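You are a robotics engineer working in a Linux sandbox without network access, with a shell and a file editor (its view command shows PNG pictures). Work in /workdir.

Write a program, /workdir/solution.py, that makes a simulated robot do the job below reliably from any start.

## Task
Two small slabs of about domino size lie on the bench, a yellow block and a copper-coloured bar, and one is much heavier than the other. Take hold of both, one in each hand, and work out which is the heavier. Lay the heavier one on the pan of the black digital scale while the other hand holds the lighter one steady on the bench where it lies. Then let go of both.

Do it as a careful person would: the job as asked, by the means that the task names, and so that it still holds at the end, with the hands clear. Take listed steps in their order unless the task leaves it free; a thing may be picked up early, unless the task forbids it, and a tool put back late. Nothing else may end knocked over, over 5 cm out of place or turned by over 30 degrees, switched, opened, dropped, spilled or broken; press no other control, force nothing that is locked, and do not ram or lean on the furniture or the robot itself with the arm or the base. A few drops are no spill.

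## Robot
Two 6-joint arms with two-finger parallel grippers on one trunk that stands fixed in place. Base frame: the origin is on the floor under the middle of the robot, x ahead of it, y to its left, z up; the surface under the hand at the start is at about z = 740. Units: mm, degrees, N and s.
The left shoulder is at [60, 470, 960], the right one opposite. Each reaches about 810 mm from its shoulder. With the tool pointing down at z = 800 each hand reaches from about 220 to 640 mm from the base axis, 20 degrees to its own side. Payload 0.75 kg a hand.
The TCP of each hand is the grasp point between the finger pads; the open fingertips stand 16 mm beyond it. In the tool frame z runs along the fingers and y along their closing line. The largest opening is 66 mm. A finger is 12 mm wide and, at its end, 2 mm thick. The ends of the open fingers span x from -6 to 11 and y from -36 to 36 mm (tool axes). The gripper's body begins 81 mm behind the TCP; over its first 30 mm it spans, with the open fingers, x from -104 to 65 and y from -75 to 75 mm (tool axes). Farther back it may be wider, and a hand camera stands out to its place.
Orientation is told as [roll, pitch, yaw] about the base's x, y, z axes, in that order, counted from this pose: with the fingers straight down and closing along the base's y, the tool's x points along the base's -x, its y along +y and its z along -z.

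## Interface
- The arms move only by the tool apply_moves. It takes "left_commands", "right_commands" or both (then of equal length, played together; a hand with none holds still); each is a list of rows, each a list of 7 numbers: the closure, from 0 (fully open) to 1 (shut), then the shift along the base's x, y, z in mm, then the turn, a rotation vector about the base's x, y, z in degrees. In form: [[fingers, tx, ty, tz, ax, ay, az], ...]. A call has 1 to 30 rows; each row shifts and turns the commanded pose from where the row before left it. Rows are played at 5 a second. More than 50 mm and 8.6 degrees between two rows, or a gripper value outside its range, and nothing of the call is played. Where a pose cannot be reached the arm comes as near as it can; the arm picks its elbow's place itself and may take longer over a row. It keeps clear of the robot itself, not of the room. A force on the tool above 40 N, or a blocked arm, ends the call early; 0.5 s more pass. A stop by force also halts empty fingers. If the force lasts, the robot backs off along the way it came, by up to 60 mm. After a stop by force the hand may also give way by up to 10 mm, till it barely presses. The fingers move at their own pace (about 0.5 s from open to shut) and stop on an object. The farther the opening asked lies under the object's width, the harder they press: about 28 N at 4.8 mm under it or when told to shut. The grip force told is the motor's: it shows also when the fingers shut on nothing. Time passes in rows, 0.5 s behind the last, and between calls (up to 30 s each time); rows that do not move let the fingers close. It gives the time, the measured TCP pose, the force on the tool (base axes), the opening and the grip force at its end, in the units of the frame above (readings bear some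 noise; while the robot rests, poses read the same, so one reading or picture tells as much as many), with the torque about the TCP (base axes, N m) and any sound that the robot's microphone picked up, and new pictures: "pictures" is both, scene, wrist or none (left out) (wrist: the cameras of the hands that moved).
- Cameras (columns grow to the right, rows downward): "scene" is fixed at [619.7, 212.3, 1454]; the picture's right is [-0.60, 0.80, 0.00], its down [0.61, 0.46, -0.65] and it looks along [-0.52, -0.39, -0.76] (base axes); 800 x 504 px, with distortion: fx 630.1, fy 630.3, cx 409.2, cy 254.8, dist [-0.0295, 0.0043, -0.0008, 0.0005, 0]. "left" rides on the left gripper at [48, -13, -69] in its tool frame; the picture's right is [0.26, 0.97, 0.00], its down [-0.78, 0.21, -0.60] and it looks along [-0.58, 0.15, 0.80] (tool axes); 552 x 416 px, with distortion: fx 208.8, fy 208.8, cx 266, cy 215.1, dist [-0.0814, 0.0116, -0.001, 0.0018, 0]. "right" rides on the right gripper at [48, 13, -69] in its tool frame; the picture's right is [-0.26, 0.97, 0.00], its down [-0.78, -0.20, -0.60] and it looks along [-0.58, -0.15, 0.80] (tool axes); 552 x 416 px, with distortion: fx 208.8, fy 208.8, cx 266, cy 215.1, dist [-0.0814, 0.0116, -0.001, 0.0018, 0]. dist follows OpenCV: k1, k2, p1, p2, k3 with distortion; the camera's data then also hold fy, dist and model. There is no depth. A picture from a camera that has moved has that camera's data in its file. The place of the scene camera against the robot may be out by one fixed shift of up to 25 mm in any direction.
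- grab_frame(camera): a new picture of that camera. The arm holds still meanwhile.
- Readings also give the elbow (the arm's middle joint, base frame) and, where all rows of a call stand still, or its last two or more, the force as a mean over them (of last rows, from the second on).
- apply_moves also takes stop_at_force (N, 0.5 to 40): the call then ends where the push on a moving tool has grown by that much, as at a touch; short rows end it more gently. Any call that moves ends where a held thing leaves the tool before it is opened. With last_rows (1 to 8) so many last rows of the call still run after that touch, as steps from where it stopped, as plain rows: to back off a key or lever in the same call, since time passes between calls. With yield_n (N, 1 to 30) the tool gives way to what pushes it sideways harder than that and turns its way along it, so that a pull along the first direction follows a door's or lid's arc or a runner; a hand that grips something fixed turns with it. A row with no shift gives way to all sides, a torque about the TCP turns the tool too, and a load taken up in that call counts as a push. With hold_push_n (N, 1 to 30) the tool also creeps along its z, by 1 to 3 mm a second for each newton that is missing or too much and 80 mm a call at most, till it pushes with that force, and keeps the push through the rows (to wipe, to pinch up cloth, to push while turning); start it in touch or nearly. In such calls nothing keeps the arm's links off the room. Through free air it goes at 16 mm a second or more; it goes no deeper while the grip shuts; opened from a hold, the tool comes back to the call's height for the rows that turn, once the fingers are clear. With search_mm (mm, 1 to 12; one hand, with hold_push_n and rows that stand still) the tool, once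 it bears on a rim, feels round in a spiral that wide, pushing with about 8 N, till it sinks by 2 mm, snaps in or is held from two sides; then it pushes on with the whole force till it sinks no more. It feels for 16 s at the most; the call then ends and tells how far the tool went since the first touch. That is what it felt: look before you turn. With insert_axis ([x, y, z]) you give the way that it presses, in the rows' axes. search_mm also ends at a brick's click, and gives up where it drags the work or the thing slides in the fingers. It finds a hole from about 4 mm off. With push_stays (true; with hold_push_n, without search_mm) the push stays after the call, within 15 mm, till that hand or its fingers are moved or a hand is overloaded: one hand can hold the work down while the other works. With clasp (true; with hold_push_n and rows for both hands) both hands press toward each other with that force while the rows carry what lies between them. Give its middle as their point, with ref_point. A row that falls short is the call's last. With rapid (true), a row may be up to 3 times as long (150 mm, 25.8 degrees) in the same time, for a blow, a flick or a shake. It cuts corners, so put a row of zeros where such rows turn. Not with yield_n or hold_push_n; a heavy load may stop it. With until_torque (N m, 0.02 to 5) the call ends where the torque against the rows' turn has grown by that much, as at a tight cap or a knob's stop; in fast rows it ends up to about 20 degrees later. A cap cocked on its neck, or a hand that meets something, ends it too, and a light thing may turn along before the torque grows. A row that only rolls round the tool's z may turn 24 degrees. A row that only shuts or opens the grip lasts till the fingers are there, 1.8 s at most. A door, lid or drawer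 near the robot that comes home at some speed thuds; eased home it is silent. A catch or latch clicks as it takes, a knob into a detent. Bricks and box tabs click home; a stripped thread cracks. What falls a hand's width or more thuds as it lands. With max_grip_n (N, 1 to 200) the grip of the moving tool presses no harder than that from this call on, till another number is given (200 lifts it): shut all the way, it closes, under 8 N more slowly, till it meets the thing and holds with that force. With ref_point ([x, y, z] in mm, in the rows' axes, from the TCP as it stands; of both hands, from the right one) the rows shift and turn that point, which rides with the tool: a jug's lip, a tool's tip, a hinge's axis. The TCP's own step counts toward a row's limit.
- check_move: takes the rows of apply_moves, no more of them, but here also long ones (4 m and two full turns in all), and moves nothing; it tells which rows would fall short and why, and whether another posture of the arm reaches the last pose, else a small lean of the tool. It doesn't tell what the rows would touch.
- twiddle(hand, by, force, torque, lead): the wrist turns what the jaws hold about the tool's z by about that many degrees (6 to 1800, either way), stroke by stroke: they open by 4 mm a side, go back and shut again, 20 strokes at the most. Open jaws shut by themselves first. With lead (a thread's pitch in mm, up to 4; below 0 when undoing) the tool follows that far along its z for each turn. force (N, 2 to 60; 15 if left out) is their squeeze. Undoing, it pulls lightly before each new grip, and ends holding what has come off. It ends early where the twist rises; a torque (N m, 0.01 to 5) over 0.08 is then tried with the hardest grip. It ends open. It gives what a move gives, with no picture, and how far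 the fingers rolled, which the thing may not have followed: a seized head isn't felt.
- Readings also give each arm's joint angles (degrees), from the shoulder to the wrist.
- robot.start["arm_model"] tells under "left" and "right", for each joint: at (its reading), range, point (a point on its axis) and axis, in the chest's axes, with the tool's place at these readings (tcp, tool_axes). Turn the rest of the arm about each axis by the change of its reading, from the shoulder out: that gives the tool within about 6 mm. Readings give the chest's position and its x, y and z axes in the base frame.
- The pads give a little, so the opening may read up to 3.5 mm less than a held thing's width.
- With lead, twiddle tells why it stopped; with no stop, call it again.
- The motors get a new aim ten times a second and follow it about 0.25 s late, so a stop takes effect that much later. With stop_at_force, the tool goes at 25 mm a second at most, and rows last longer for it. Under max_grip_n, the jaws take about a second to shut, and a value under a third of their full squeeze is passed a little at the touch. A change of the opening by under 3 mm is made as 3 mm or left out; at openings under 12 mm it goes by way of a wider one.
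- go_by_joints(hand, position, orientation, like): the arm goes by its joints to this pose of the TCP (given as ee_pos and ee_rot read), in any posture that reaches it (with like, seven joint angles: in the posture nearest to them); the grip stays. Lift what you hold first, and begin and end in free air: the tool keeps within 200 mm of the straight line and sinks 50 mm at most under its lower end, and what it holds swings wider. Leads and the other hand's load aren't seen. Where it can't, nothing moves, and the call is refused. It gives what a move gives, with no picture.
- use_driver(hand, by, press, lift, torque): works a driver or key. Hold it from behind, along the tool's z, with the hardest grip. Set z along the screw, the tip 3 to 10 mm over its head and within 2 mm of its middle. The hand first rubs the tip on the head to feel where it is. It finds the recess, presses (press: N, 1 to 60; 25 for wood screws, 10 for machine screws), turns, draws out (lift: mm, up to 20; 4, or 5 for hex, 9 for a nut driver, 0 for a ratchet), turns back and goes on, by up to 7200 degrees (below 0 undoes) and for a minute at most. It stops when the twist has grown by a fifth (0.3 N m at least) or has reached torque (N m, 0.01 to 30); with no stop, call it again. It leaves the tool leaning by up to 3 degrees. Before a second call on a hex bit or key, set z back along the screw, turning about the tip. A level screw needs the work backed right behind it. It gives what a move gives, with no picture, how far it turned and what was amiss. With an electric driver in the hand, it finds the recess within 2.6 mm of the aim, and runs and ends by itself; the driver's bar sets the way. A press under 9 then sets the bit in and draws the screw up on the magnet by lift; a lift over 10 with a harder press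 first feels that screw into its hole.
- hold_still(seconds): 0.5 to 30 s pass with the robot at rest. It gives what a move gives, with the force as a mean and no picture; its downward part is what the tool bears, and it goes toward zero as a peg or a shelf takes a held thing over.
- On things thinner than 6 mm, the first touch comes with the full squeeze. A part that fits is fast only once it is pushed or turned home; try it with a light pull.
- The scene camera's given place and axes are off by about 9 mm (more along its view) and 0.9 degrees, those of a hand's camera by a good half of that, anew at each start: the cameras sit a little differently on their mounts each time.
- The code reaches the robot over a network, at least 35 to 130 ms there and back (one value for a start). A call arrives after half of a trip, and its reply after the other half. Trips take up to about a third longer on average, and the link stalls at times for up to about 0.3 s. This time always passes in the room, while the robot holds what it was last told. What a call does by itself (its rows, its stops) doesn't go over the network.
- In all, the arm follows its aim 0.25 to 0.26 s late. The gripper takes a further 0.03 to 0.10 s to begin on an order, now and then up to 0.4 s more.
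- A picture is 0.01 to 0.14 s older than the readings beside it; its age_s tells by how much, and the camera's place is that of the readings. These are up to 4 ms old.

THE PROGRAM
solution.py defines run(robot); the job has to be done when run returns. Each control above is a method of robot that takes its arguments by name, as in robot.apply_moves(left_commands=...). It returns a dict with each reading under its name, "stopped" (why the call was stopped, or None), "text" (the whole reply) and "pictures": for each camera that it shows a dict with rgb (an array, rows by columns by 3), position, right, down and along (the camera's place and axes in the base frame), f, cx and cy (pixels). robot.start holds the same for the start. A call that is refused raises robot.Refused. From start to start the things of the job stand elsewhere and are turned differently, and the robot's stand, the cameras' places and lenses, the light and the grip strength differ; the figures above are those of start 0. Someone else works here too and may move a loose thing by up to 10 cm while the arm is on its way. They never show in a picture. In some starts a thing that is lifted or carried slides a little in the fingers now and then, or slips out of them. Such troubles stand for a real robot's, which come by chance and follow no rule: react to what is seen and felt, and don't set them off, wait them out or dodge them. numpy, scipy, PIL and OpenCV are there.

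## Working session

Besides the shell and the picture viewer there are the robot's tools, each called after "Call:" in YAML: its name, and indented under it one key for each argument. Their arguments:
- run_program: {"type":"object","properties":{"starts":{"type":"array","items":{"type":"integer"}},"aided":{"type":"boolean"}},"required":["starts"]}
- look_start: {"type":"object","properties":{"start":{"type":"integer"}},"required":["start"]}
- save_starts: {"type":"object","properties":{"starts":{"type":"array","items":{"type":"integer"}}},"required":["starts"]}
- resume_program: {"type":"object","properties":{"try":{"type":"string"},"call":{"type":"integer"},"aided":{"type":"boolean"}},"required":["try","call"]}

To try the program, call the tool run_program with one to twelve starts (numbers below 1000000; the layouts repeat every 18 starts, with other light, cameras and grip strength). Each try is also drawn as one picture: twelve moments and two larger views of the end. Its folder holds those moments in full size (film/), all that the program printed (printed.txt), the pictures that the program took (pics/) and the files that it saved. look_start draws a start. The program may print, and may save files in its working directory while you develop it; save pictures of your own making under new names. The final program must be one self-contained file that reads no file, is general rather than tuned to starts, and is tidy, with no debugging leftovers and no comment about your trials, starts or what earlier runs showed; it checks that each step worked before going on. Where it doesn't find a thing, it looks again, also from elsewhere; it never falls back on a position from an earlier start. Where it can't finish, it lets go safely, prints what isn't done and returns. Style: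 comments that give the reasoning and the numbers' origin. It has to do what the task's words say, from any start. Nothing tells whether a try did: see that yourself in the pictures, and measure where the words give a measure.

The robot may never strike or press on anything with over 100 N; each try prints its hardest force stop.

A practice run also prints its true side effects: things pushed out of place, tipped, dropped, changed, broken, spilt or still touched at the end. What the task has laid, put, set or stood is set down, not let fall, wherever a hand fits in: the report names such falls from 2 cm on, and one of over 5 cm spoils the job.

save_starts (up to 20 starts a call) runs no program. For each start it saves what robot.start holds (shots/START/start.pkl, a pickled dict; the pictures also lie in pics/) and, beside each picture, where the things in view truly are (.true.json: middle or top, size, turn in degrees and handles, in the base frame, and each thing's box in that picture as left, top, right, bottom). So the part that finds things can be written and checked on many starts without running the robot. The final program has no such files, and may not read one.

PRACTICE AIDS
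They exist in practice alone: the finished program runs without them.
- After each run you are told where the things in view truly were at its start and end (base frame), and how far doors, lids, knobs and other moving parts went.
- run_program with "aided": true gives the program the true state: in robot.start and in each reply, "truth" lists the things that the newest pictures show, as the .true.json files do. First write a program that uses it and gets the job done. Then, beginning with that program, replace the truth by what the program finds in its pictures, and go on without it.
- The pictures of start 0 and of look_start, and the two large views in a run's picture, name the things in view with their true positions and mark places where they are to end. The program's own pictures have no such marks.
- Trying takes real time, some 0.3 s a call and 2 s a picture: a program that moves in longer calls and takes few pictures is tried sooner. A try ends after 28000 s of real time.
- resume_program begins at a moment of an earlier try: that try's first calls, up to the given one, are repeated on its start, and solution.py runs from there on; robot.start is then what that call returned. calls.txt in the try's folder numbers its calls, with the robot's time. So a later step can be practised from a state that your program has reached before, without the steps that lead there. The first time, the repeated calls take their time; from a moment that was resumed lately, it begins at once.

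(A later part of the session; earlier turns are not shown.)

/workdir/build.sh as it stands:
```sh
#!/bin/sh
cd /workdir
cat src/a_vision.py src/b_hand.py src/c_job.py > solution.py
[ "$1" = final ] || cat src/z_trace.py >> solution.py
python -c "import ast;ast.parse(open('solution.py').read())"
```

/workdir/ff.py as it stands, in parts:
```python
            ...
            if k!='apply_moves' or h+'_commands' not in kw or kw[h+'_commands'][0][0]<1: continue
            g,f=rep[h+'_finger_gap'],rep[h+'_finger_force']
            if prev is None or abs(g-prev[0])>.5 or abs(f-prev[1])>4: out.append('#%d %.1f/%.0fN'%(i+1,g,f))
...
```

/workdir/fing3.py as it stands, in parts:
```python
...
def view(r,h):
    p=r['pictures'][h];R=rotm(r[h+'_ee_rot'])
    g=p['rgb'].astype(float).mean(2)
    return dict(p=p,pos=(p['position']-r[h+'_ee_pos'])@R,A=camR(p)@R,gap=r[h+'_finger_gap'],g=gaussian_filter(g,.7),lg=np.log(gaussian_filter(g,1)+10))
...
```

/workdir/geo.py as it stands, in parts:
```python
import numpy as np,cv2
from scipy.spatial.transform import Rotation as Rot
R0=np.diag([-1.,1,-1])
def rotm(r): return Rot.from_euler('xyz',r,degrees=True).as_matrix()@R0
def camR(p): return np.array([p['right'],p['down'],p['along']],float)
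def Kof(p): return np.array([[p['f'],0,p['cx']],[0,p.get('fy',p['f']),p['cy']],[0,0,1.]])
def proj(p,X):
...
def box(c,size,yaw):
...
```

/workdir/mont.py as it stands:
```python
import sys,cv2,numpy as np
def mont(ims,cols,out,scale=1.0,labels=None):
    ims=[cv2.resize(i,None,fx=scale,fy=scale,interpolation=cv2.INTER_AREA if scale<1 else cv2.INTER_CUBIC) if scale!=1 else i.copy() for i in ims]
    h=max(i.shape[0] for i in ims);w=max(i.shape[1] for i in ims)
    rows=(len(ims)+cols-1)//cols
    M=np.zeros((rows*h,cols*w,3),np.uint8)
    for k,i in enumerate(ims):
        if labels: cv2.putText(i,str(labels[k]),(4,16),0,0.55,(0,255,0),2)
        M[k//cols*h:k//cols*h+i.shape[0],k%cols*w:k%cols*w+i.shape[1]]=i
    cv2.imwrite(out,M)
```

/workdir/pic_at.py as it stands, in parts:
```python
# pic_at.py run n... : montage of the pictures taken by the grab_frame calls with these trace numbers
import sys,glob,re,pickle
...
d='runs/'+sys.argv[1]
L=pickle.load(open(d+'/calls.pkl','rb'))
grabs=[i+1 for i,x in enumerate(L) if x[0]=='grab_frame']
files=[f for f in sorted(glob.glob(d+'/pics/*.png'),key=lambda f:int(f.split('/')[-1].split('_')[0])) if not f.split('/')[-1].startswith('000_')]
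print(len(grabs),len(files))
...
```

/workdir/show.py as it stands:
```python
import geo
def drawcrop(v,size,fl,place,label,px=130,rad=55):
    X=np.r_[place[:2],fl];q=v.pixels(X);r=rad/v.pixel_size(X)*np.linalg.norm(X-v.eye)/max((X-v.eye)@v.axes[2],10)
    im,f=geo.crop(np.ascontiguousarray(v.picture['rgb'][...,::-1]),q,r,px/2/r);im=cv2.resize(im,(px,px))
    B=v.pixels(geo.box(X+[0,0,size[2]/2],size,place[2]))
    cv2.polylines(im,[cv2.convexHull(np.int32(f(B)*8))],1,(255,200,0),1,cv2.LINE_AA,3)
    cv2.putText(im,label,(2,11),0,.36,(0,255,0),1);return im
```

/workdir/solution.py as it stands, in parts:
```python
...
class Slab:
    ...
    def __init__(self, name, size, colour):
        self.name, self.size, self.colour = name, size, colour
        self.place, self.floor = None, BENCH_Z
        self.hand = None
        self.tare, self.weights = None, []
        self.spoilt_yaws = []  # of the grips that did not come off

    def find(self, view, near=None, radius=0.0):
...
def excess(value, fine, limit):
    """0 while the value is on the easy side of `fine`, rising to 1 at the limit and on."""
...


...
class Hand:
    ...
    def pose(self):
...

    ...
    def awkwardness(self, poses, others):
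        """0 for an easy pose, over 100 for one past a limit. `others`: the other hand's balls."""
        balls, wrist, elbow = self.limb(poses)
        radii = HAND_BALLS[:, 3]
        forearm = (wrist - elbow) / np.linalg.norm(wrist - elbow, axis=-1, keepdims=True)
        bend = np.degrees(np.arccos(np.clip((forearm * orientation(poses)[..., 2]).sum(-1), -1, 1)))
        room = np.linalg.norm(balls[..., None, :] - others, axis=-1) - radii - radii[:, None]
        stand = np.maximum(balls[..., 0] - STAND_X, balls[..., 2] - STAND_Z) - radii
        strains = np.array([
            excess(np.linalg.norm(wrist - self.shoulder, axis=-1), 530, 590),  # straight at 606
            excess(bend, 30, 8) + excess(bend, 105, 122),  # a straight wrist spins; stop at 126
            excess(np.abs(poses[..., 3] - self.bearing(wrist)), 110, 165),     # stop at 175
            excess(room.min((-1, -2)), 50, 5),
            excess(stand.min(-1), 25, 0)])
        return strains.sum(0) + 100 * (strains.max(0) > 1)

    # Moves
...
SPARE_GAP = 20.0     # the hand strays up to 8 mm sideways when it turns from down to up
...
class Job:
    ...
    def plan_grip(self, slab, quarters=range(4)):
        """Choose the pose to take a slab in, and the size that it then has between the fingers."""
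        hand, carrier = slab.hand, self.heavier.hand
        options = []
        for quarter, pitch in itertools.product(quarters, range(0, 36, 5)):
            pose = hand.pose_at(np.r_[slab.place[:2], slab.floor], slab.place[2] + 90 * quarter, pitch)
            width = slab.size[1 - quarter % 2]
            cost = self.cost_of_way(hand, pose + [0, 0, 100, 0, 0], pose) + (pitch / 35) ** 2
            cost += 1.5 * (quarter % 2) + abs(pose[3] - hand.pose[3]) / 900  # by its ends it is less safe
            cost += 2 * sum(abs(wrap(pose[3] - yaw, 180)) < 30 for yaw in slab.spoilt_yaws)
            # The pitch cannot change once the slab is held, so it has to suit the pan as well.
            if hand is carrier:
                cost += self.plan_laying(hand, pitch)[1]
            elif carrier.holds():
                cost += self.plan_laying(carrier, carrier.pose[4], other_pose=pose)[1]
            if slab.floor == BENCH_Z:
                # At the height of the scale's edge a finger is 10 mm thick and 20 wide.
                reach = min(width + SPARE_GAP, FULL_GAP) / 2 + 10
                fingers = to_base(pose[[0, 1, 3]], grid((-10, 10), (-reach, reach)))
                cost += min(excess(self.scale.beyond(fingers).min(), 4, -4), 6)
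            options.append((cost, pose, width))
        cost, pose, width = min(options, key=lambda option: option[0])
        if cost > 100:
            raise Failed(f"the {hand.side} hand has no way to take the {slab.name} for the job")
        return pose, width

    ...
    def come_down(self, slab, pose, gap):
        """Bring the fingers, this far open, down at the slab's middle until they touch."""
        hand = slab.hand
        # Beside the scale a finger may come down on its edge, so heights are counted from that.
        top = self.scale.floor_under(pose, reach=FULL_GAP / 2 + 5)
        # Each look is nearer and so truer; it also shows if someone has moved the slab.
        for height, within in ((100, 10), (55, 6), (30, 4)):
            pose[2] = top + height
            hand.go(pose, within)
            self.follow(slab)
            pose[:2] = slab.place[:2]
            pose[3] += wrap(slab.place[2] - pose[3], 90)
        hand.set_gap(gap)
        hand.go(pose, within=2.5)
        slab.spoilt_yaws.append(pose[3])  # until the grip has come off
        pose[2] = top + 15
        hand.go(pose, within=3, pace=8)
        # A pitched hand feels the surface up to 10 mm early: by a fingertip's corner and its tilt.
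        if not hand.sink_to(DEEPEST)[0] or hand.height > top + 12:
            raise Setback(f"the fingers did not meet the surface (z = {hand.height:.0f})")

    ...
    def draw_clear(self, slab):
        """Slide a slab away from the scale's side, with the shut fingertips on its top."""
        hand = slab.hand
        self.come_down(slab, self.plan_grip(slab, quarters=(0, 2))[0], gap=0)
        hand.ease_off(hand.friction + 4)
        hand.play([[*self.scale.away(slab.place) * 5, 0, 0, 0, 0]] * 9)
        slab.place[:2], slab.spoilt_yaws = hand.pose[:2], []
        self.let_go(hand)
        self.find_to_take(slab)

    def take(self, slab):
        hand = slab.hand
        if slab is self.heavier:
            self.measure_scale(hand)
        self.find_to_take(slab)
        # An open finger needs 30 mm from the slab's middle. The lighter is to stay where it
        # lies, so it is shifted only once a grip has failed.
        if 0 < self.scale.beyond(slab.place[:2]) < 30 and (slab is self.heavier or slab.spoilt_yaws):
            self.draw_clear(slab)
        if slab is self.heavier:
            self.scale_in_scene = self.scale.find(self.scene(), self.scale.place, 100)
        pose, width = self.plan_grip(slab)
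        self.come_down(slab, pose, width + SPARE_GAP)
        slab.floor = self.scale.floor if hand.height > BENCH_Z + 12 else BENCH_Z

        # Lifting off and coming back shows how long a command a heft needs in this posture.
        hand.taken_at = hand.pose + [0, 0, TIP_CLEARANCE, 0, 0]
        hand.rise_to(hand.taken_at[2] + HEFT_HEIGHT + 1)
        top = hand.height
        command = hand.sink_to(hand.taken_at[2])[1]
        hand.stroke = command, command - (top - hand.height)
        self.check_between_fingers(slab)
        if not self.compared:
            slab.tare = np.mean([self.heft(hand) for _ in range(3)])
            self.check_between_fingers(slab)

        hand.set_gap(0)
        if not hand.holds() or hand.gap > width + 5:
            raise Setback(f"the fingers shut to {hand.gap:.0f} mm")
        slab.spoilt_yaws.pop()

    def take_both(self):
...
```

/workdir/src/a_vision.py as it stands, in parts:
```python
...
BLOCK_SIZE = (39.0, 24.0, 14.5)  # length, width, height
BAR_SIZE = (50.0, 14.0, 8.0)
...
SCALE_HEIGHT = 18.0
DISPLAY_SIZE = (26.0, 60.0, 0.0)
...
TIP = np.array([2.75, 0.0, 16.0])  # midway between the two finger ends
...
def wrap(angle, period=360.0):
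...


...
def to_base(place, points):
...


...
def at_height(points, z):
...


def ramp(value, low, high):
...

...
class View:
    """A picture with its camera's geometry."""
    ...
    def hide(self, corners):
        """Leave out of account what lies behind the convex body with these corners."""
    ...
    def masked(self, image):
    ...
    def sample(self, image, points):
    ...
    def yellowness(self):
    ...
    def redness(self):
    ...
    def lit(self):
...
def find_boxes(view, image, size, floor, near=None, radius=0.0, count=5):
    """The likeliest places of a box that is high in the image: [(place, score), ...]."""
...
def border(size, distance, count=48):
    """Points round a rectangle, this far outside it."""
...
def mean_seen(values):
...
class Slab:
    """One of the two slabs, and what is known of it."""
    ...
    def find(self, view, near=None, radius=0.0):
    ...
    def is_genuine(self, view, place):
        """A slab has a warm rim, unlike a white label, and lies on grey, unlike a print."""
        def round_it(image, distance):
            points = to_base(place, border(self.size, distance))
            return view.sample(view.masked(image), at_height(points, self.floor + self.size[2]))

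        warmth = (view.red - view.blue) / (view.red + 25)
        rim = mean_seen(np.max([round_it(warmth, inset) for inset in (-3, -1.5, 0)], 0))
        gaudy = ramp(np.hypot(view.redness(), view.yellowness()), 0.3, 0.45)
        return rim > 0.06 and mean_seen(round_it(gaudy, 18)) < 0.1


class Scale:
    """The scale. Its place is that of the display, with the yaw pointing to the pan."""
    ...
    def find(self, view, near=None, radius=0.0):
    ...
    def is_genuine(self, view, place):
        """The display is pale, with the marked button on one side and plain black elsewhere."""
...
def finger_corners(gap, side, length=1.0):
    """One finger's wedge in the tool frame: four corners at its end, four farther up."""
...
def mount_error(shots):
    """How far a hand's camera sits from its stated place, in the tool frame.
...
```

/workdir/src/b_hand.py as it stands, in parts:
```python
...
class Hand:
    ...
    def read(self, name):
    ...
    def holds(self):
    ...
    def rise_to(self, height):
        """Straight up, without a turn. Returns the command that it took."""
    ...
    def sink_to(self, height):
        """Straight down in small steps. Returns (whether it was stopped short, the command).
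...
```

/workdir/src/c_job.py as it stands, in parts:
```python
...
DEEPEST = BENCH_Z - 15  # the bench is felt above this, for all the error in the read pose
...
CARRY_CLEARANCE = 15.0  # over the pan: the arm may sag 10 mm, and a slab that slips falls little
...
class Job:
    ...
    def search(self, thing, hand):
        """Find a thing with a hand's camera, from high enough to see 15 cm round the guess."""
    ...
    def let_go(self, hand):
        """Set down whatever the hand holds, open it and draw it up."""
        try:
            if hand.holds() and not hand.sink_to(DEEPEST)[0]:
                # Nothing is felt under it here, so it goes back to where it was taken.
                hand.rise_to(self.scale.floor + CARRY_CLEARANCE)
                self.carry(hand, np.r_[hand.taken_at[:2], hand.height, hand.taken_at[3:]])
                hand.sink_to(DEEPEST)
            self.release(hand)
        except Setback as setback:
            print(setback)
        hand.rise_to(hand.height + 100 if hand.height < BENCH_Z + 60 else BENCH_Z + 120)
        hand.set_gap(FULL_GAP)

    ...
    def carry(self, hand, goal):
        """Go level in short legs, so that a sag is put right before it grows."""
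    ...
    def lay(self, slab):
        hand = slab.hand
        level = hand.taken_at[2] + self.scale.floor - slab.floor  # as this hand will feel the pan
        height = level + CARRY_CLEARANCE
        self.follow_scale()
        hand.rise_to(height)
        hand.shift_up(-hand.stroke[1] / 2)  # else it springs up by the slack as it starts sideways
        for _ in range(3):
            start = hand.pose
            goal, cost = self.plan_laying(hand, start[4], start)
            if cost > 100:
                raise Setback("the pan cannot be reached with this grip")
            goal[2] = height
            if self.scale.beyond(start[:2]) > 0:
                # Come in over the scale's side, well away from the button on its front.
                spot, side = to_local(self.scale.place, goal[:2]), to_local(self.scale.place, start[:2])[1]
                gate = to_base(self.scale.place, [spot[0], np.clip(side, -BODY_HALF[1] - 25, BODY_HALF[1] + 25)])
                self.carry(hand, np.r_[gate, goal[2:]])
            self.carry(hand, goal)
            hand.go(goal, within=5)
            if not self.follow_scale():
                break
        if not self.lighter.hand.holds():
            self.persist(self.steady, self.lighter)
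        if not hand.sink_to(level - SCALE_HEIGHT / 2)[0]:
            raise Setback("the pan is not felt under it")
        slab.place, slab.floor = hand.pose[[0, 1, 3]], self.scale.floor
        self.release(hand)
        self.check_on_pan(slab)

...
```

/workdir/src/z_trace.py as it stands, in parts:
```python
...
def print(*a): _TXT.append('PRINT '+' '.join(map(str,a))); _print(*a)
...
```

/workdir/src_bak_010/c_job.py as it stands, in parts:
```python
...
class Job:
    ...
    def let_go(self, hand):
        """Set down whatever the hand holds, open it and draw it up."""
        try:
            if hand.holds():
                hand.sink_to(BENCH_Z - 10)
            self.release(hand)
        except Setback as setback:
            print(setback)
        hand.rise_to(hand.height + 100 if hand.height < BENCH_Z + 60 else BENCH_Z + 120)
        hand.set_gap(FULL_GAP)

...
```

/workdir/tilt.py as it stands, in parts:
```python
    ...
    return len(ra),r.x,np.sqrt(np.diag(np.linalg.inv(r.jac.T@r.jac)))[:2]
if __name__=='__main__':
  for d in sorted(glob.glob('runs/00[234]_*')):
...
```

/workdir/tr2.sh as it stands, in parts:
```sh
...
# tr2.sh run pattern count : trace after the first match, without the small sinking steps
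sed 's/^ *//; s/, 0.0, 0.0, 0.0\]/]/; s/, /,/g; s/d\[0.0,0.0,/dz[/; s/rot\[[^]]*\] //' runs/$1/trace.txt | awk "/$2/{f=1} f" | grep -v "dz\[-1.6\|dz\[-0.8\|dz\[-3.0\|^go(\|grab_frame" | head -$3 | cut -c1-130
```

View /workdir/view/a.png

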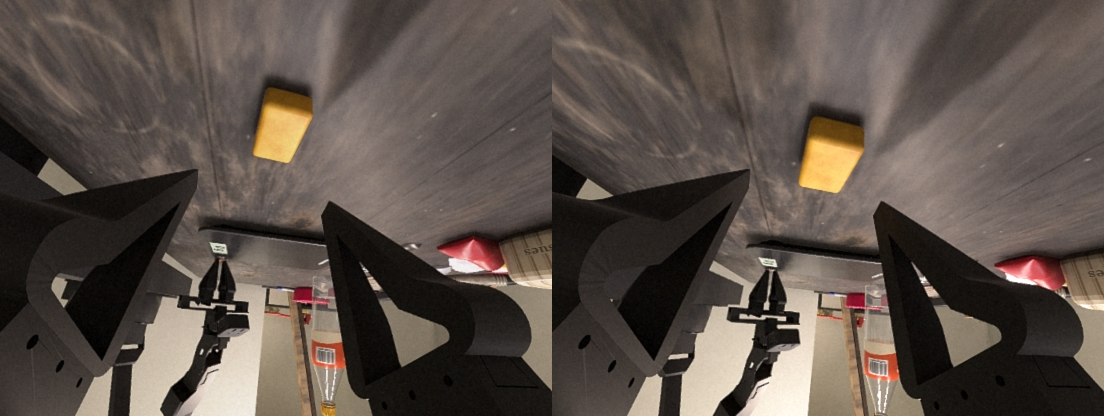

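```bash
cd /workdir && cat > t_replay.py <<'E'
# replay recorded hand-camera finds of slabs/scale with the present detector
import sys,glob,re,pickle,json,os
from PIL import Image
from multiprocessing import Pool
exec(open('src/a_vision.py').read())
exec(open('show.py').read())
from mont import *
from geo import rotm
np.set_printoptions(precision=1,suppress=True,linewidth=200)
def pic(f):
    p=json.load(open(f[:-3]+'json'));p['rgb']=np.array(Image.open(f).convert('RGB'));return p
def cases(d,only_missed):
    L=pickle.load(open(d+'/calls.pkl','rb'))
    grabs=[i+1 for i,x in enumerate(L) if x[0]=='grab_frame']
    files=[f for f in sorted(glob.glob(d+'/pics/*.png'),key=lambda f:int(f.split('/')[-1].split('_')[0])) if not f.split('/')[-1].startswith('000_')]
    def shot(n,h,shift=np.zeros(3)):
        r=next(L[i][2] for i in range(n-1,-1,-1) if h+'_ee_rot' in L[i][2]);R=rotm(r[h+'_ee_rot'])
        return View(pic(files[grabs.index(n)]),R@shift),np.array(r[h+'_ee_pos']),R,r[h+'_finger_gap']
    M={};n=None
    for l in open(d+'/trace.txt'):
        m=re.search(r"#(\d+) .*grab_frame.*'(\w+)'}",l)
        if m:
            n,h=int(m[1]),m[2]
            if h!='scene' and h not in M: M[h]=mount_error([shot(n,h)])
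        m=re.search(r"find\((\w+),v,\[([^]]*)\],([\d.]+)\) = (.*)",l)
        if m and h!='scene' and (m[4]=='None' or not only_missed):
            v,tcp,R,gap=shot(n,h,M[h])
            for s in(-1,1): v.hide(tcp+finger_corners(gap,s,1.6)@R.T)
            yield n,m[1],v,np.array(eval('['+m[2]+']')),float(m[3]),eval(m[4]),(tcp+R@TIP)[2]
def thing(name): return {'block':Slab('b',BLOCK_SIZE,View.yellow),'bar':Slab('c',BAR_SIZE,View.copper),'scale':Scale()}[name]
def work(d):
    out=[]
    for n,name,v,near,rad,old,z in cases(d,True):
        if name not in NAMES or (d[5:] in('011_start247','013_start261') and rad>45): continue
        th=thing(name);size=getattr(th,'size',DISPLAY_SIZE)
        im=v.masked(th.colour(v) if name!='scale' else v.lit())
        c=find_boxes(v,im,size,th.floor,near,rad)
        new=th.find(v,near,rad)
        txt='%s #%d %s r%d z%d'%(d[5:].replace('_start',':'),n,name,rad,z)
        out.append((txt,new,[(np.round(p-np.r_[near[:2],0][:3]),round(float(s),2),bool(th.is_genuine(v,np.r_[p[:2],wrap(p[2],180)]))) for p,s in c[:1]],drawcrop(v,size,th.floor,c[0][0] if c else np.r_[near[:2],0],txt[4:12]+name[:3],rad=70)))
    return out
if __name__=='__main__':
    NAMES=sys.argv[1].split(',')
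    ds=sorted(sum([glob.glob('runs/'+a) for a in sys.argv[2:]],[]))
    R=sum(Pool(os.cpu_count()).map(work,ds),[])
    for t,new,c,im in R: print(t,'OK' if new is not None else '--',*[f'{a} {b} {g}' for a,b,g in c])
    mont([r[3] for r in R if r[1] is None],12,'view/a.png')
E
nproc; python t_replay.py block,bar '010*' '011*' '012*' '013*'
```

```text
2
010:222 #278 bar r170 z912 -- [ -1. -19.  80.] 0.47 True
010:224 #29 bar r45 z768 --
011:242 #86 block r170 z906 -- [-29.  -6. 144.] 0.54 True
011:243 #25 bar r45 z769 -- [ 7. 34. 71.] 0.22 True
012:241 #207 bar r170 z908 -- [  0.   8. 162.] 0.53 True
012:241 #210 bar r170 z906 -- [-10.   1. 162.] 0.52 True
012:241 #262 bar r170 z901 -- [-12. -30. 161.] 0.43 True
012:241 #265 bar r170 z906 -- [  6.  -1. 164.] 0.48 True
012:247 #33 bar r45 z768 --
012:247 #48 bar r170 z902 -- [-52. -55. 124.] 0.33 True
012:248 #77 bar r170 z906 -- [ 23. -32. 124.] 0.46 True
012:248 #80 bar r170 z894 -- [ 29.  34. 124.] 0.52 True
012:251 #22 bar r45 z793 -- [ 41. -10. 164.] 0.2 True
012:251 #257 bar r170 z901 -- [ 2. -0. 54.] 0.46 True
012:251 #315 bar r170 z905 -- [11. -2. 62.] 0.55 True
012:251 #381 bar r170 z907 -- [ 11. -24.  95.] 0.51 True
012:252 #269 bar r170 z905 -- [-4. -4. 11.] 0.47 True
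012:252 #272 bar r170 z908 -- [-15.  -2.   9.] 0.52 True
013:253 #24 bar r45 z770 -- [ 7. 38. 95.] 0.24 True
013:257 #392 block r45 z771 OK [ 2.  8. 88.] 0.4 True
013:257 #445 block r45 z751 -- [ 1. -7. 88.] 0.49 False
013:257 #504 block r45 z745 -- [ 3. -0. 90.] 0.62 False
013:257 #557 block r45 z751 -- [ 1. -9. 88.] 0.48 False
013:257 #615 block r45 z745 OK [ 3. -1. 82.] 0.62 True
013:257 #668 block r45 z751 -- [ 1. -1. 88.] 0.48 False
013:257 #727 block r45 z742 -- [ 4. -1. 85.] 0.63 False
013:257 #779 block r45 z751 -- [ 2. -7. 88.] 0.49 False
013:257 #833 block r45 z745 -- [ 3. -1. 82.] 0.61 False
```

```bash
cd /workdir && cat > ed.py <<'E'
A,B,C='src/a_vision.py','src/b_hand.py','src/c_job.py'
def sub(p,old,new):
    s=open(p).read(); assert s.count(old)==1,(p,old,s.count(old)); open(p,'w').write(s.replace(old,new))
E
python - <<'E'
from ed import *
sub(A,'''        def round_it(image, distance):
            points = to_base(place, border(self.size, distance))
            return view.sample(view.masked(image), at_height(points, self.floor + self.size[2]))

        warmth = (view.red - view.blue) / (view.red + 25)
        rim = mean_seen(np.max([round_it(warmth, inset) for inset in (-3, -1.5, 0)], 0))
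        gaudy = ramp(np.hypot(view.redness(), view.yellowness()), 0.3, 0.45)
        return rim > 0.06 and mean_seen(round_it(gaudy, 18)) < 0.1
''','''        def round_it(image, distance, height=self.size[2]):
            points = to_base(place, border(self.size, distance))
            return view.sample(view.masked(image), at_height(points, self.floor + height))

        warmth = (view.red - view.blue) / (view.red + 25)
        rim = np.max([round_it(warmth, inset) for inset in (-3, -1.5, 0)], 0)
        # Seen from low down, the slab itself covers a part of either ring, but not the same.
        gaudy = ramp(np.hypot(view.redness(), view.yellowness()), 0.3, 0.45)
        ground = np.minimum(round_it(gaudy, 18), round_it(gaudy, 18, height=0))
        return mean_seen(rim) > 0.06 and mean_seen(ground) < 0.1
''')
sub(C,'''            if hand.holds() and not hand.sink_to(DEEPEST)[0]:
                # Nothing is felt under it here, so it goes back to where it was taken.
                hand.rise_to(self.scale.floor + CARRY_CLEARANCE)
                self.carry(hand, np.r_[hand.taken_at[:2], hand.height, hand.taken_at[3:]])
                hand.sink_to(DEEPEST)
''','''            if hand.holds():
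                hand.sink_to(DEEPEST)
''')
sub(C,'''        if not hand.sink_to(level - SCALE_HEIGHT / 2)[0]:
''','''        if not hand.sink_to(level - SCALE_HEIGHT / 2)[0]:
            # What is down there is unknown, so the slab goes back to where it was taken.
            hand.rise_to(height)
            self.carry(hand, np.r_[hand.taken_at[:2], height, hand.taken_at[3:]])
''')
E
cat t_plan.py; python t_replay.py block '013_start257'
```

```text
import pickle,sys,time
for f in('a_vision','b_hand','c_job'): exec(open(f'src/{f}.py').read())
from truth import truth
np.set_printoptions(precision=0,suppress=True,linewidth=200)
class Rb: pass
def setp(j,h,pose,gap=66):
    R=orientation(pose);j.readings[h.side+'_ee_pos']=pose[:3]-R@TIP;j.readings[h.side+'_ee_rot']=Rotation.from_matrix(R*[-1,1,-1]).as_euler('xyz',degrees=True);j.readings[h.side+'_finger_gap']=gap;h.closure=int(gap<66)
for s in range(18):
    r=Rb();r.start=pickle.load(open(f'shots/{s}/start.pkl','rb'));j=Job(r);T=truth(s)
    L,R=j.hands
    for h in j.hands: setp(j,h,np.r_[PARK*[1,h.sign,1],0,0])
    for sl,n,h in((j.block,'beeswax block',L),(j.bar,'copper ingot',R)): sl.place=np.r_[T[n]['centre'][:2],T[n]['yaw']];sl.hand=h
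    j.scale.place=np.r_[T['kitchen scale pan']['top'][:2],0]-[104,0,0]
    lo=j.lookout(R,np.r_[j.scale.place[:2],758],90,0)
    t=time.time()
    p,w=j.plan_grip(j.bar);setp(j,R,p,13)
    q,w2=j.plan_grip(j.block);setp(j,L,q,24)
    g,c=j.plan_laying(R,p[4],p+[0,0,33,0,0])
    room=(np.linalg.norm(R.limb(g)[0][:,None]-L.limb(q)[0],axis=-1)-HAND_BALLS[:,3]-HAND_BALLS[:,3:]).min()
    st=lambda h,p:np.linalg.norm(h.limb(p)[1]-h.shoulder)
    setp(j,R,g+[0,0,100,0,0]);lo2=j.lookout(R,np.r_[j.scale.place[:2],758],90,0)
    print(s,'bar',p[3:],w,'%.0f'%st(R,p),'block',q[3:],w2,'%.0f'%st(L,q),'lay',g[:2]-j.pan_spots([0,0]),g[3],'%.0f c%.1f room %.0f'%(st(R,g),c,room),'look',lo-np.r_[j.scale.place[:2],758,0,0],lo2[3:],'%.1fs'%(time.time()-t))
013:257 #392 block r45 z771 OK [ 2.  8. 88.] 0.4 True
013:257 #445 block r45 z751 OK [ 1. -7. 88.] 0.49 True
013:257 #504 block r45 z745 OK [ 3. -0. 90.] 0.62 True
013:257 #557 block r45 z751 OK [ 1. -9. 88.] 0.48 True
013:257 #615 block r45 z745 OK [ 3. -1. 82.] 0.62 True
013:257 #668 block r45 z751 OK [ 1. -1. 88.] 0.48 True
013:257 #727 block r45 z742 OK [ 4. -1. 85.] 0.63 True
013:257 #779 block r45 z751 OK [ 2. -7. 88.] 0.49 True
013:257 #833 block r45 z745 OK [ 3. -1. 82.] 0.61 TrueTraceback (most recent call last):
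  File "/workdir/t_replay.py", line 47, in <module>
    mont([r[3] for r in R if r[1] is None],12,'view/a.png')
    ~~~~^^^^^^^^^^^^^^^^^^^^^^^^^^^^^^^^^^^^^^^^^^^^^^^^^^^
  File "/workdir/mont.py", line 4, in mont
    h=max(i.shape[0] for i in ims);w=max(i.shape[1] for i in ims)
ValueError: max() iterable argument is empty
```

```bash
cd /workdir && python - <<'E'
from ed import *
sub(A,"        self.spoilt_yaws = []  # of the grips that did not come off\n","        self.failed_grips = []  # the planned poses of the grips that did not come off\n")
sub(C,"            cost += 2 * sum(abs(wrap(pose[3] - yaw, 180)) < 30 for yaw in slab.spoilt_yaws)\n",
"""            for failed in slab.failed_grips:  # unless the slab has moved since, try another way
                if np.linalg.norm((pose - failed)[:2]) < 25:
                    cost += abs(wrap(pose[3] - failed[3], 180)) < 30
                    cost += np.linalg.norm((pose - failed)[3:]) < 12
""")
sub(C,"        slab.spoilt_yaws.append(pose[3])  # until the grip has come off\n","")
sub(C,"        slab.place[:2], slab.spoilt_yaws = hand.pose[:2], []\n","        slab.place[:2] = hand.pose[:2]\n")
sub(C,"(slab is self.heavier or slab.spoilt_yaws)","(slab is self.heavier or slab.failed_grips)")
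sub(C,"        self.come_down(slab, pose, width + SPARE_GAP)\n","        slab.failed_grips.append(pose.copy())  # until it has come off\n        self.come_down(slab, pose, width + SPARE_GAP)\n")
sub(C,"        slab.spoilt_yaws.pop()\n","        slab.failed_grips.pop()\n")
sub(B,'''            excess(stand.min(-1), 25, 0)])
        return strains.sum(0) + 100 * (strains.max(0) > 1)
''','''            excess(stand.min(-1), 35, 0)])
        # The stand counts threefold: the arm will not go nearer, and an aim may shift by 10 mm.
        return strains.sum(0) + 2 * strains[-1] + 100 * (strains.max(0) > 1)
''')
E
python t_plan.py | cut -c1-110; ./build.sh final; awk 'length>100{print FILENAME":"FNR": "length}' src/[abc]_*.py | wc -l; python -m pyflakes solution.py 2>&1 | head
```

```text
0 bar [16.  0.] 14.0 254 block [41.  0.] 24.0 485 lay [0. 0.] 61.28732894152504 507 c0.1 room 43 look [ 2.  3.
1 bar [183.  30.] 14.0 380 block [-135.   30.] 24.0 304 lay [0. 0.] 70.42892705954657 512 c0.1 room 166 look [
2 bar [2. 5.] 14.0 409 block [-109.    0.] 24.0 401 lay [0. 0.] 59.768658944197874 511 c0.1 room 130 look [ 2.
3 bar [-17.  20.] 14.0 468 block [68.  0.] 24.0 336 lay [  0. -28.] 51.53597836808627 547 c0.4 room 208 look [
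4 bar [102.  15.] 14.0 309 block [-71.   0.] 24.0 414 lay [0. 0.] 59.459489812869336 549 c0.2 room 135 look [ 
5 bar [61.  0.] 14.0 291 block [-92.   0.] 24.0 482 lay [0. 0.] 57.331001141393116 474 c0.1 room 69 look [ 2. 
6 bar [79. 10.] 14.0 385 block [-84.   0.] 24.0 334 lay [0. 0.] 54.9262455066517 540 c0.1 room 88 look [ 2.  3
7 bar [30.  0.] 14.0 268 block [53.  0.] 24.0 575 lay [-28. -28.] -45.0 453 c0.6 room 40 look [ 2.  3. 90. 55.
8 bar [51.  5.] 14.0 323 block [-35.   0.] 24.0 381 lay [-28.   0.] 47.080046230292496 550 c0.4 room 84 look [
9 bar [-33.  25.] 14.0 474 block [54.  0.] 24.0 474 lay [-28. -28.] 49.03492751613096 555 c0.7 room 100 look [
10 bar [29. 10.] 14.0 360 block [16.  0.] 24.0 412 lay [0. 0.] 51.34019174590991 523 c0.1 room 57 look [ 2.  3
11 bar [41. 15.] 14.0 380 block [-84.   5.] 24.0 443 lay [-28. -28.] 55.00797980144134 543 c0.5 room 98 look [
12 bar [76.  0.] 14.0 316 block [74.  0.] 24.0 520 lay [  0. -28.] 151.98588190021337 490 c0.3 room 49 look [ 
13 bar [-77.  20.] 14.0 529 block [-41.   0.] 24.0 437 lay [0. 0.] 49.67086834083731 545 c0.2 room 102 look [ 
14 bar [-61.  10.] 14.0 323 block [-73.  10.] 24.0 382 lay [0. 0.] 66.40435272638415 525 c0.2 room 48 look [ 2
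15 bar [-25.  15.] 14.0 369 block [-66.   5.] 24.0 455 lay [0. 0.] 59.931871875730955 544 c0.2 room 47 look [ 
16 bar [30. 20.] 14.0 380 block [41.  0.] 24.0 407 lay [-28. -28.] 67.83440727092773 551 c0.7 room 39 look [-1
17 bar [103.   5.] 14.0 356 block [-0.  0.] 24.0 399 lay [0. 0.] 64.87389642220477 535 c0.1 room 108 look [ 2.
22
python3.13: No module named pyflakes
```

```bash
cd /workdir && awk 'length>100{print FILENAME":"FNR": "$0}' src/[abc]_*.py; sed -n '/# Taking hold/,$p' src/c_job.py
```

```text
src/a_vision.py:208:     return (np.nan_to_num(steps) * weights).sum((1, 2)) / (np.where(seen, 1, 0.4) * weights).sum((1, 2))
src/a_vision.py:254:             if all(np.linalg.norm((place - better)[:2]) > 0.75 * max(size) for better, _ in found[:k])]
src/a_vision.py:333:                 and mean_of(view.yellowness(), face) < 0.12 and mean_of(view.redness(), face) < 0.05)
src/a_vision.py:379:             step = read_pixels(light, pixels + reach * normal) - read_pixels(light, pixels - reach * normal)
src/b_hand.py:48:         return Rotation.from_euler("xyz", self.read("ee_rot"), degrees=True).as_matrix() * [-1, 1, -1]
src/b_hand.py:55:         return self.pose_at(self.read("ee_pos") + rotation @ TIP, yaw, np.degrees(np.arcsin(ahead[2])))
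src/b_hand.py:106:         balls = poses[..., None, :3] + (HAND_BALLS[:, :3] - TIP) @ np.swapaxes(orientation(poses), -1, -2)
src/b_hand.py:161:             rotations = np.concatenate([[self.rotation], orientation(way) if angle > 2 else [self.rotation] * len(way)])
src/b_hand.py:163:             turns = Rotation.from_matrix(rotations[1:] @ np.swapaxes(rotations[:-1], 1, 2)).as_rotvec(degrees=True)
src/c_job.py:32:         for stage in (self.find_things, self.take_both, self.compare, self.lay_heavier, self.release_lighter):
src/c_job.py:79:         cost = self.cost_of_way(hand, hand.pose, poses) + (((angles - wanted) / [60, 20]) ** 2).sum(1)
src/c_job.py:90:         poses = np.column_stack([at_height(self.pan_spots(options[:, :2]), self.scale.floor + CARRY_CLEARANCE),
src/c_job.py:101:             pose = hand.pose_at(np.r_[slab.place[:2], slab.floor], slab.place[2] + 90 * quarter, pitch)
src/c_job.py:104:             cost += 1.5 * (quarter % 2) + abs(pose[3] - hand.pose[3]) / 900  # by its ends it is less safe
src/c_job.py:181:         if now is None or np.linalg.norm(now[:2] - then[:2]) < 15 or abs(wrap(now[2] - then[2])) > 45:
src/c_job.py:204:         for hand, slab in zip(self.hands, sorted((self.block, self.bar), key=lambda slab: -slab.place[1])):
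src/c_job.py:263:         if 0 < self.scale.beyond(slab.place[:2]) < 30 and (slab is self.heavier or slab.failed_grips):
src/c_job.py:344:         print("hefted:", ", ".join(f"{slab.name} {np.median(slab.weights):.2f} N" for slab in slabs))
src/c_job.py:372:         legs = np.ceil(max(np.linalg.norm((goal - start)[:2]) / 45, abs(goal[3] - start[3]) / 30, 1))
src/c_job.py:392:                 spot, side = to_local(self.scale.place, goal[:2]), to_local(self.scale.place, start[:2])[1]
src/c_job.py:393:                 gate = to_base(self.scale.place, [spot[0], np.clip(side, -BODY_HALF[1] - 25, BODY_HALF[1] + 25)])
src/c_job.py:433:         if hand.holds() or slab.find(hand.look(), slab.place, CLOSE_BY) is None and not self.search(slab, hand):
    # Taking hold and letting go

    def follow(self, slab):
        place = slab.find(slab.hand.look(), slab.place, CLOSE_BY)
        if place is None:
            raise Setback("it is no longer seen where it lay")
        slab.place = place

    def check_between_fingers(self, slab):
        self.follow(slab)
        along, across = to_local(slab.hand.pose[[0, 1, 3]], slab.place[:2])
        if abs(along) > 12 or abs(across) > SPARE_GAP / 2:
            raise Setback("it does not lie between the fingers")

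    def come_down(self, slab, pose, gap):
        """Bring the fingers, this far open, down at the slab's middle until they touch."""
        hand = slab.hand
        # Beside the scale a finger may come down on its edge, so heights are counted from that.
        top = self.scale.floor_under(pose, reach=FULL_GAP / 2 + 5)
        # Each look is nearer and so truer; it also shows if someone has moved the slab.
        for height, within in ((100, 10), (55, 6), (30, 4)):
            pose[2] = top + height
            hand.go(pose, within)
            self.follow(slab)
            pose[:2] = slab.place[:2]
            pose[3] += wrap(slab.place[2] - pose[3], 90)
        hand.set_gap(gap)
        hand.go(pose, within=2.5)
        pose[2] = top + 15
        hand.go(pose, within=3, pace=8)
        # A pitched hand feels the surface up to 10 mm early: by a fingertip's corner and its tilt.
        if not hand.sink_to(DEEPEST)[0] or hand.height > top + 12:
            raise Setback(f"the fingers did not meet the surface (z = {hand.height:.0f})")

    def find_to_take(self, slab):
        if not self.search(slab, slab.hand):
            raise Failed(f"the {slab.name} was not found")
        slab.floor = self.scale.floor_under(slab.place)

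    def draw_clear(self, slab):
        """Slide a slab away from the scale's side, with the shut fingertips on its top."""
        hand = slab.hand
        self.come_down(slab, self.plan_grip(slab, quarters=(0, 2))[0], gap=0)
        hand.ease_off(hand.friction + 4)
        hand.play([[*self.scale.away(slab.place) * 5, 0, 0, 0, 0]] * 9)
        slab.place[:2] = hand.pose[:2]
        self.let_go(hand)
        self.find_to_take(slab)

    def take(self, slab):
        hand = slab.hand
        if slab is self.heavier:
            self.measure_scale(hand)
        self.find_to_take(slab)
        # An open finger needs 30 mm from the slab's middle. The lighter is to stay where it
        # lies, so it is shifted only once a grip has failed.
        if 0 < self.scale.beyond(slab.place[:2]) < 30 and (slab is self.heavier or slab.failed_grips):
            self.draw_clear(slab)
        if slab is self.heavier:
            self.scale_in_scene = self.scale.find(self.scene(), self.scale.place, 100)
        pose, width = self.plan_grip(slab)
        slab.failed_grips.append(pose.copy())  # until it has come off
        self.come_down(slab, pose, width + SPARE_GAP)
        slab.floor = self.scale.floor if hand.height > BENCH_Z + 12 else BENCH_Z

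        # Lifting off and coming back shows how long a command a heft needs in this posture.
        hand.taken_at = hand.pose + [0, 0, TIP_CLEARANCE, 0, 0]
        hand.rise_to(hand.taken_at[2] + HEFT_HEIGHT + 1)
        top = hand.height
        command = hand.sink_to(hand.taken_at[2])[1]
        hand.stroke = command, command - (top - hand.height)
        self.check_between_fingers(slab)
        if not self.compared:
            slab.tare = np.mean([self.heft(hand) for _ in range(3)])
            self.check_between_fingers(slab)

        hand.set_gap(0)
        if not hand.holds() or hand.gap > width + 5:
            raise Setback(f"the fingers shut to {hand.gap:.0f} mm")
        slab.failed_grips.pop()

    def take_both(self):
        for slab in (self.heavier, self.lighter):
            self.persist(lambda slab: None, slab)

    def let_go(self, hand):
        """Set down whatever the hand holds, open it and draw it up."""
        try:
            if hand.holds():
                hand.sink_to(DEEPEST)
            self.release(hand)
        except Setback as setback:
            print(setback)
        hand.rise_to(hand.height + 100 if hand.height < BENCH_Z + 60 else BENCH_Z + 120)
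        hand.set_gap(FULL_GAP)

    def release(self, hand):
        """Stop pressing, open just enough, and rise clear of the slab."""
        if hand.height < self.scale.floor + CARRY_CLEARANCE:
            hand.ease_off(0.5)
        if hand.closure == 1:
            hand.set_gap(hand.gap + SPARE_GAP)
        hand.rise_to(hand.height + 30)

    # Weighing

    def heft(self, hand):
        """Lift the hand a little and return the upward force that it reads there.

        Friction adds some 10 N to the reading, twenty times a slab's weight, but adds the same
        each time the same lift is made. So the same lift with the empty hand serves as tare.
        """
        command, slack = hand.stroke
        hand.shift_up(command, rest=16)
        force = hand.read("mean force")[2]
        hand.shift_up(-slack)
        hand.sink_to(hand.taken_at[2])
        if hand.height > hand.taken_at[2] + 2.5:
            raise Setback("it has slid down in the fingers")
        return force

    def weigh(self, slab):
        slab.weights.append(slab.tare - self.heft(slab.hand))

    def heft_both(self):
        """By how many times its own doubt the slab taken for the heavier outweighs the other."""
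        slabs = (self.heavier, self.lighter)
        for slab in slabs:
            slab.weights = []
        for lifts in range(1, 6):
            for slab in slabs:
                self.persist(self.weigh, slab)
            # A lift's reading scatters by about 0.15 N; each of the two tares is a mean of three.
            doubt = 0.15 * np.sqrt(2 / lifts + 2 / 3)
            lead = (np.median(slabs[0].weights) - np.median(slabs[1].weights)) / doubt
            if lifts > 1 and abs(lead) > 2:
                break
        print("hefted:", ", ".join(f"{slab.name} {np.median(slab.weights):.2f} N" for slab in slabs))
        return lead

    def compare(self):
        lead = self.heft_both()
        if lead < 1:  # no clear answer, or a surprising one: make sure with fresh grips and tares
            for hand in self.hands:
                self.let_go(hand)
            self.take_both()
            lead = (lead + self.heft_both()) / np.sqrt(2)
        self.compared = True
        if lead < -2:
            self.heavier, self.lighter = self.lighter, self.heavier
            self.let_go(self.heavier.hand)  # to take it afresh, in a way that suits the pan
        elif lead < 1:
            print("hefting does not tell the two apart; the metal is taken to be the heavier")

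    # Laying

    def steady(self, slab):
        """Hold the slab lightly down on the bench."""
        if not slab.hand.sink_to(DEEPEST)[0]:
            raise Setback("the bench is not felt under it")
        slab.hand.ease_off(slab.hand.friction + 4)

    def carry(self, hand, goal):
        """Go level in short legs, so that a sag is put right before it grows."""
        start = hand.pose
        legs = np.ceil(max(np.linalg.norm((goal - start)[:2]) / 45, abs(goal[3] - start[3]) / 30, 1))
        for pose in between(start, goal, int(legs)):
            hand.go(np.r_[pose[:2], goal[2], pose[3:]], within=10, pace=15)
            hand.rise_to(goal[2] - 3)

    def lay(self, slab):
        hand = slab.hand
        level = hand.taken_at[2] + self.scale.floor - slab.floor  # as this hand will feel the pan
        height = level + CARRY_CLEARANCE
        self.follow_scale()
        hand.rise_to(height)
        hand.shift_up(-hand.stroke[1] / 2)  # else it springs up by the slack as it starts sideways
        for _ in range(3):
            start = hand.pose
            goal, cost = self.plan_laying(hand, start[4], start)
            if cost > 100:
                raise Setback("the pan cannot be reached with this grip")
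            goal[2] = height
            if self.scale.beyond(start[:2]) > 0:
                # Come in over the scale's side, well away from the button on its front.
                spot, side = to_local(self.scale.place, goal[:2]), to_local(self.scale.place, start[:2])[1]
                gate = to_base(self.scale.place, [spot[0], np.clip(side, -BODY_HALF[1] - 25, BODY_HALF[1] + 25)])
                self.carry(hand, np.r_[gate, goal[2:]])
            self.carry(hand, goal)
            hand.go(goal, within=5)
            if not self.follow_scale():
                break
        if not self.lighter.hand.holds():
            self.persist(self.steady, self.lighter)
        if not hand.sink_to(level - SCALE_HEIGHT / 2)[0]:
            # What is down there is unknown, so the slab goes back to where it was taken.
            hand.rise_to(height)
            self.carry(hand, np.r_[hand.taken_at[:2], height, hand.taken_at[3:]])
            raise Setback("the pan is not felt under it")
        slab.place, slab.floor = hand.pose[[0, 1, 3]], self.scale.floor
        self.release(hand)
        self.check_on_pan(slab)

    def check_on_pan(self, slab):
        """Look afresh at both the slab and the scale."""
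        hand = slab.hand
        hand.set_gap(FULL_GAP)
        place = slab.find(hand.look(), slab.place, CLOSE_BY)
        if place is not None:
            slab.place = place
        elif not self.search(slab, hand):
            raise Failed(f"the {slab.name} is not seen after laying it")
        self.measure_scale(hand)
        corners = to_base(slab.place, grid((-0.5, 0.5), (-0.5, 0.5)) * slab.size[:2])
        if self.scale.beyond(corners, PAN_MIDDLE, PAN_HALF).max() > 5:
            raise Setback("it does not lie wholly on the pan")

    def lay_heavier(self):
        self.persist(self.steady, self.lighter)
        self.persist(self.lay, self.heavier)
        self.park(self.heavier.hand)

    def release_lighter(self):
        slab, hand = self.lighter, self.lighter.hand
        self.release(hand)
        hand.set_gap(FULL_GAP)
        if hand.holds() or slab.find(hand.look(), slab.place, CLOSE_BY) is None and not self.search(slab, hand):
            raise Failed(f"the {slab.name} is not seen on the bench")
        self.park(hand)

    def withdraw(self):
        """After a failure: leave nothing in the hands, and the hands clear."""
        for hand in self.hands:
            try:
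                self.let_go(hand)
                self.park(hand)
            except (Setback, self.robot.Refused) as trouble:
                print(f"the {hand.side} hand could not withdraw: {trouble}")


def run(robot):
    job = Job(robot)
    try:
        job.carry_out()
        print(f"done: the {job.heavier.name} lies on the scale")
    except (Failed, Setback, robot.Refused) as trouble:
        print(f"{trouble}\nnot done: {'; '.join(job.to_do)}")
        job.withdraw()
```

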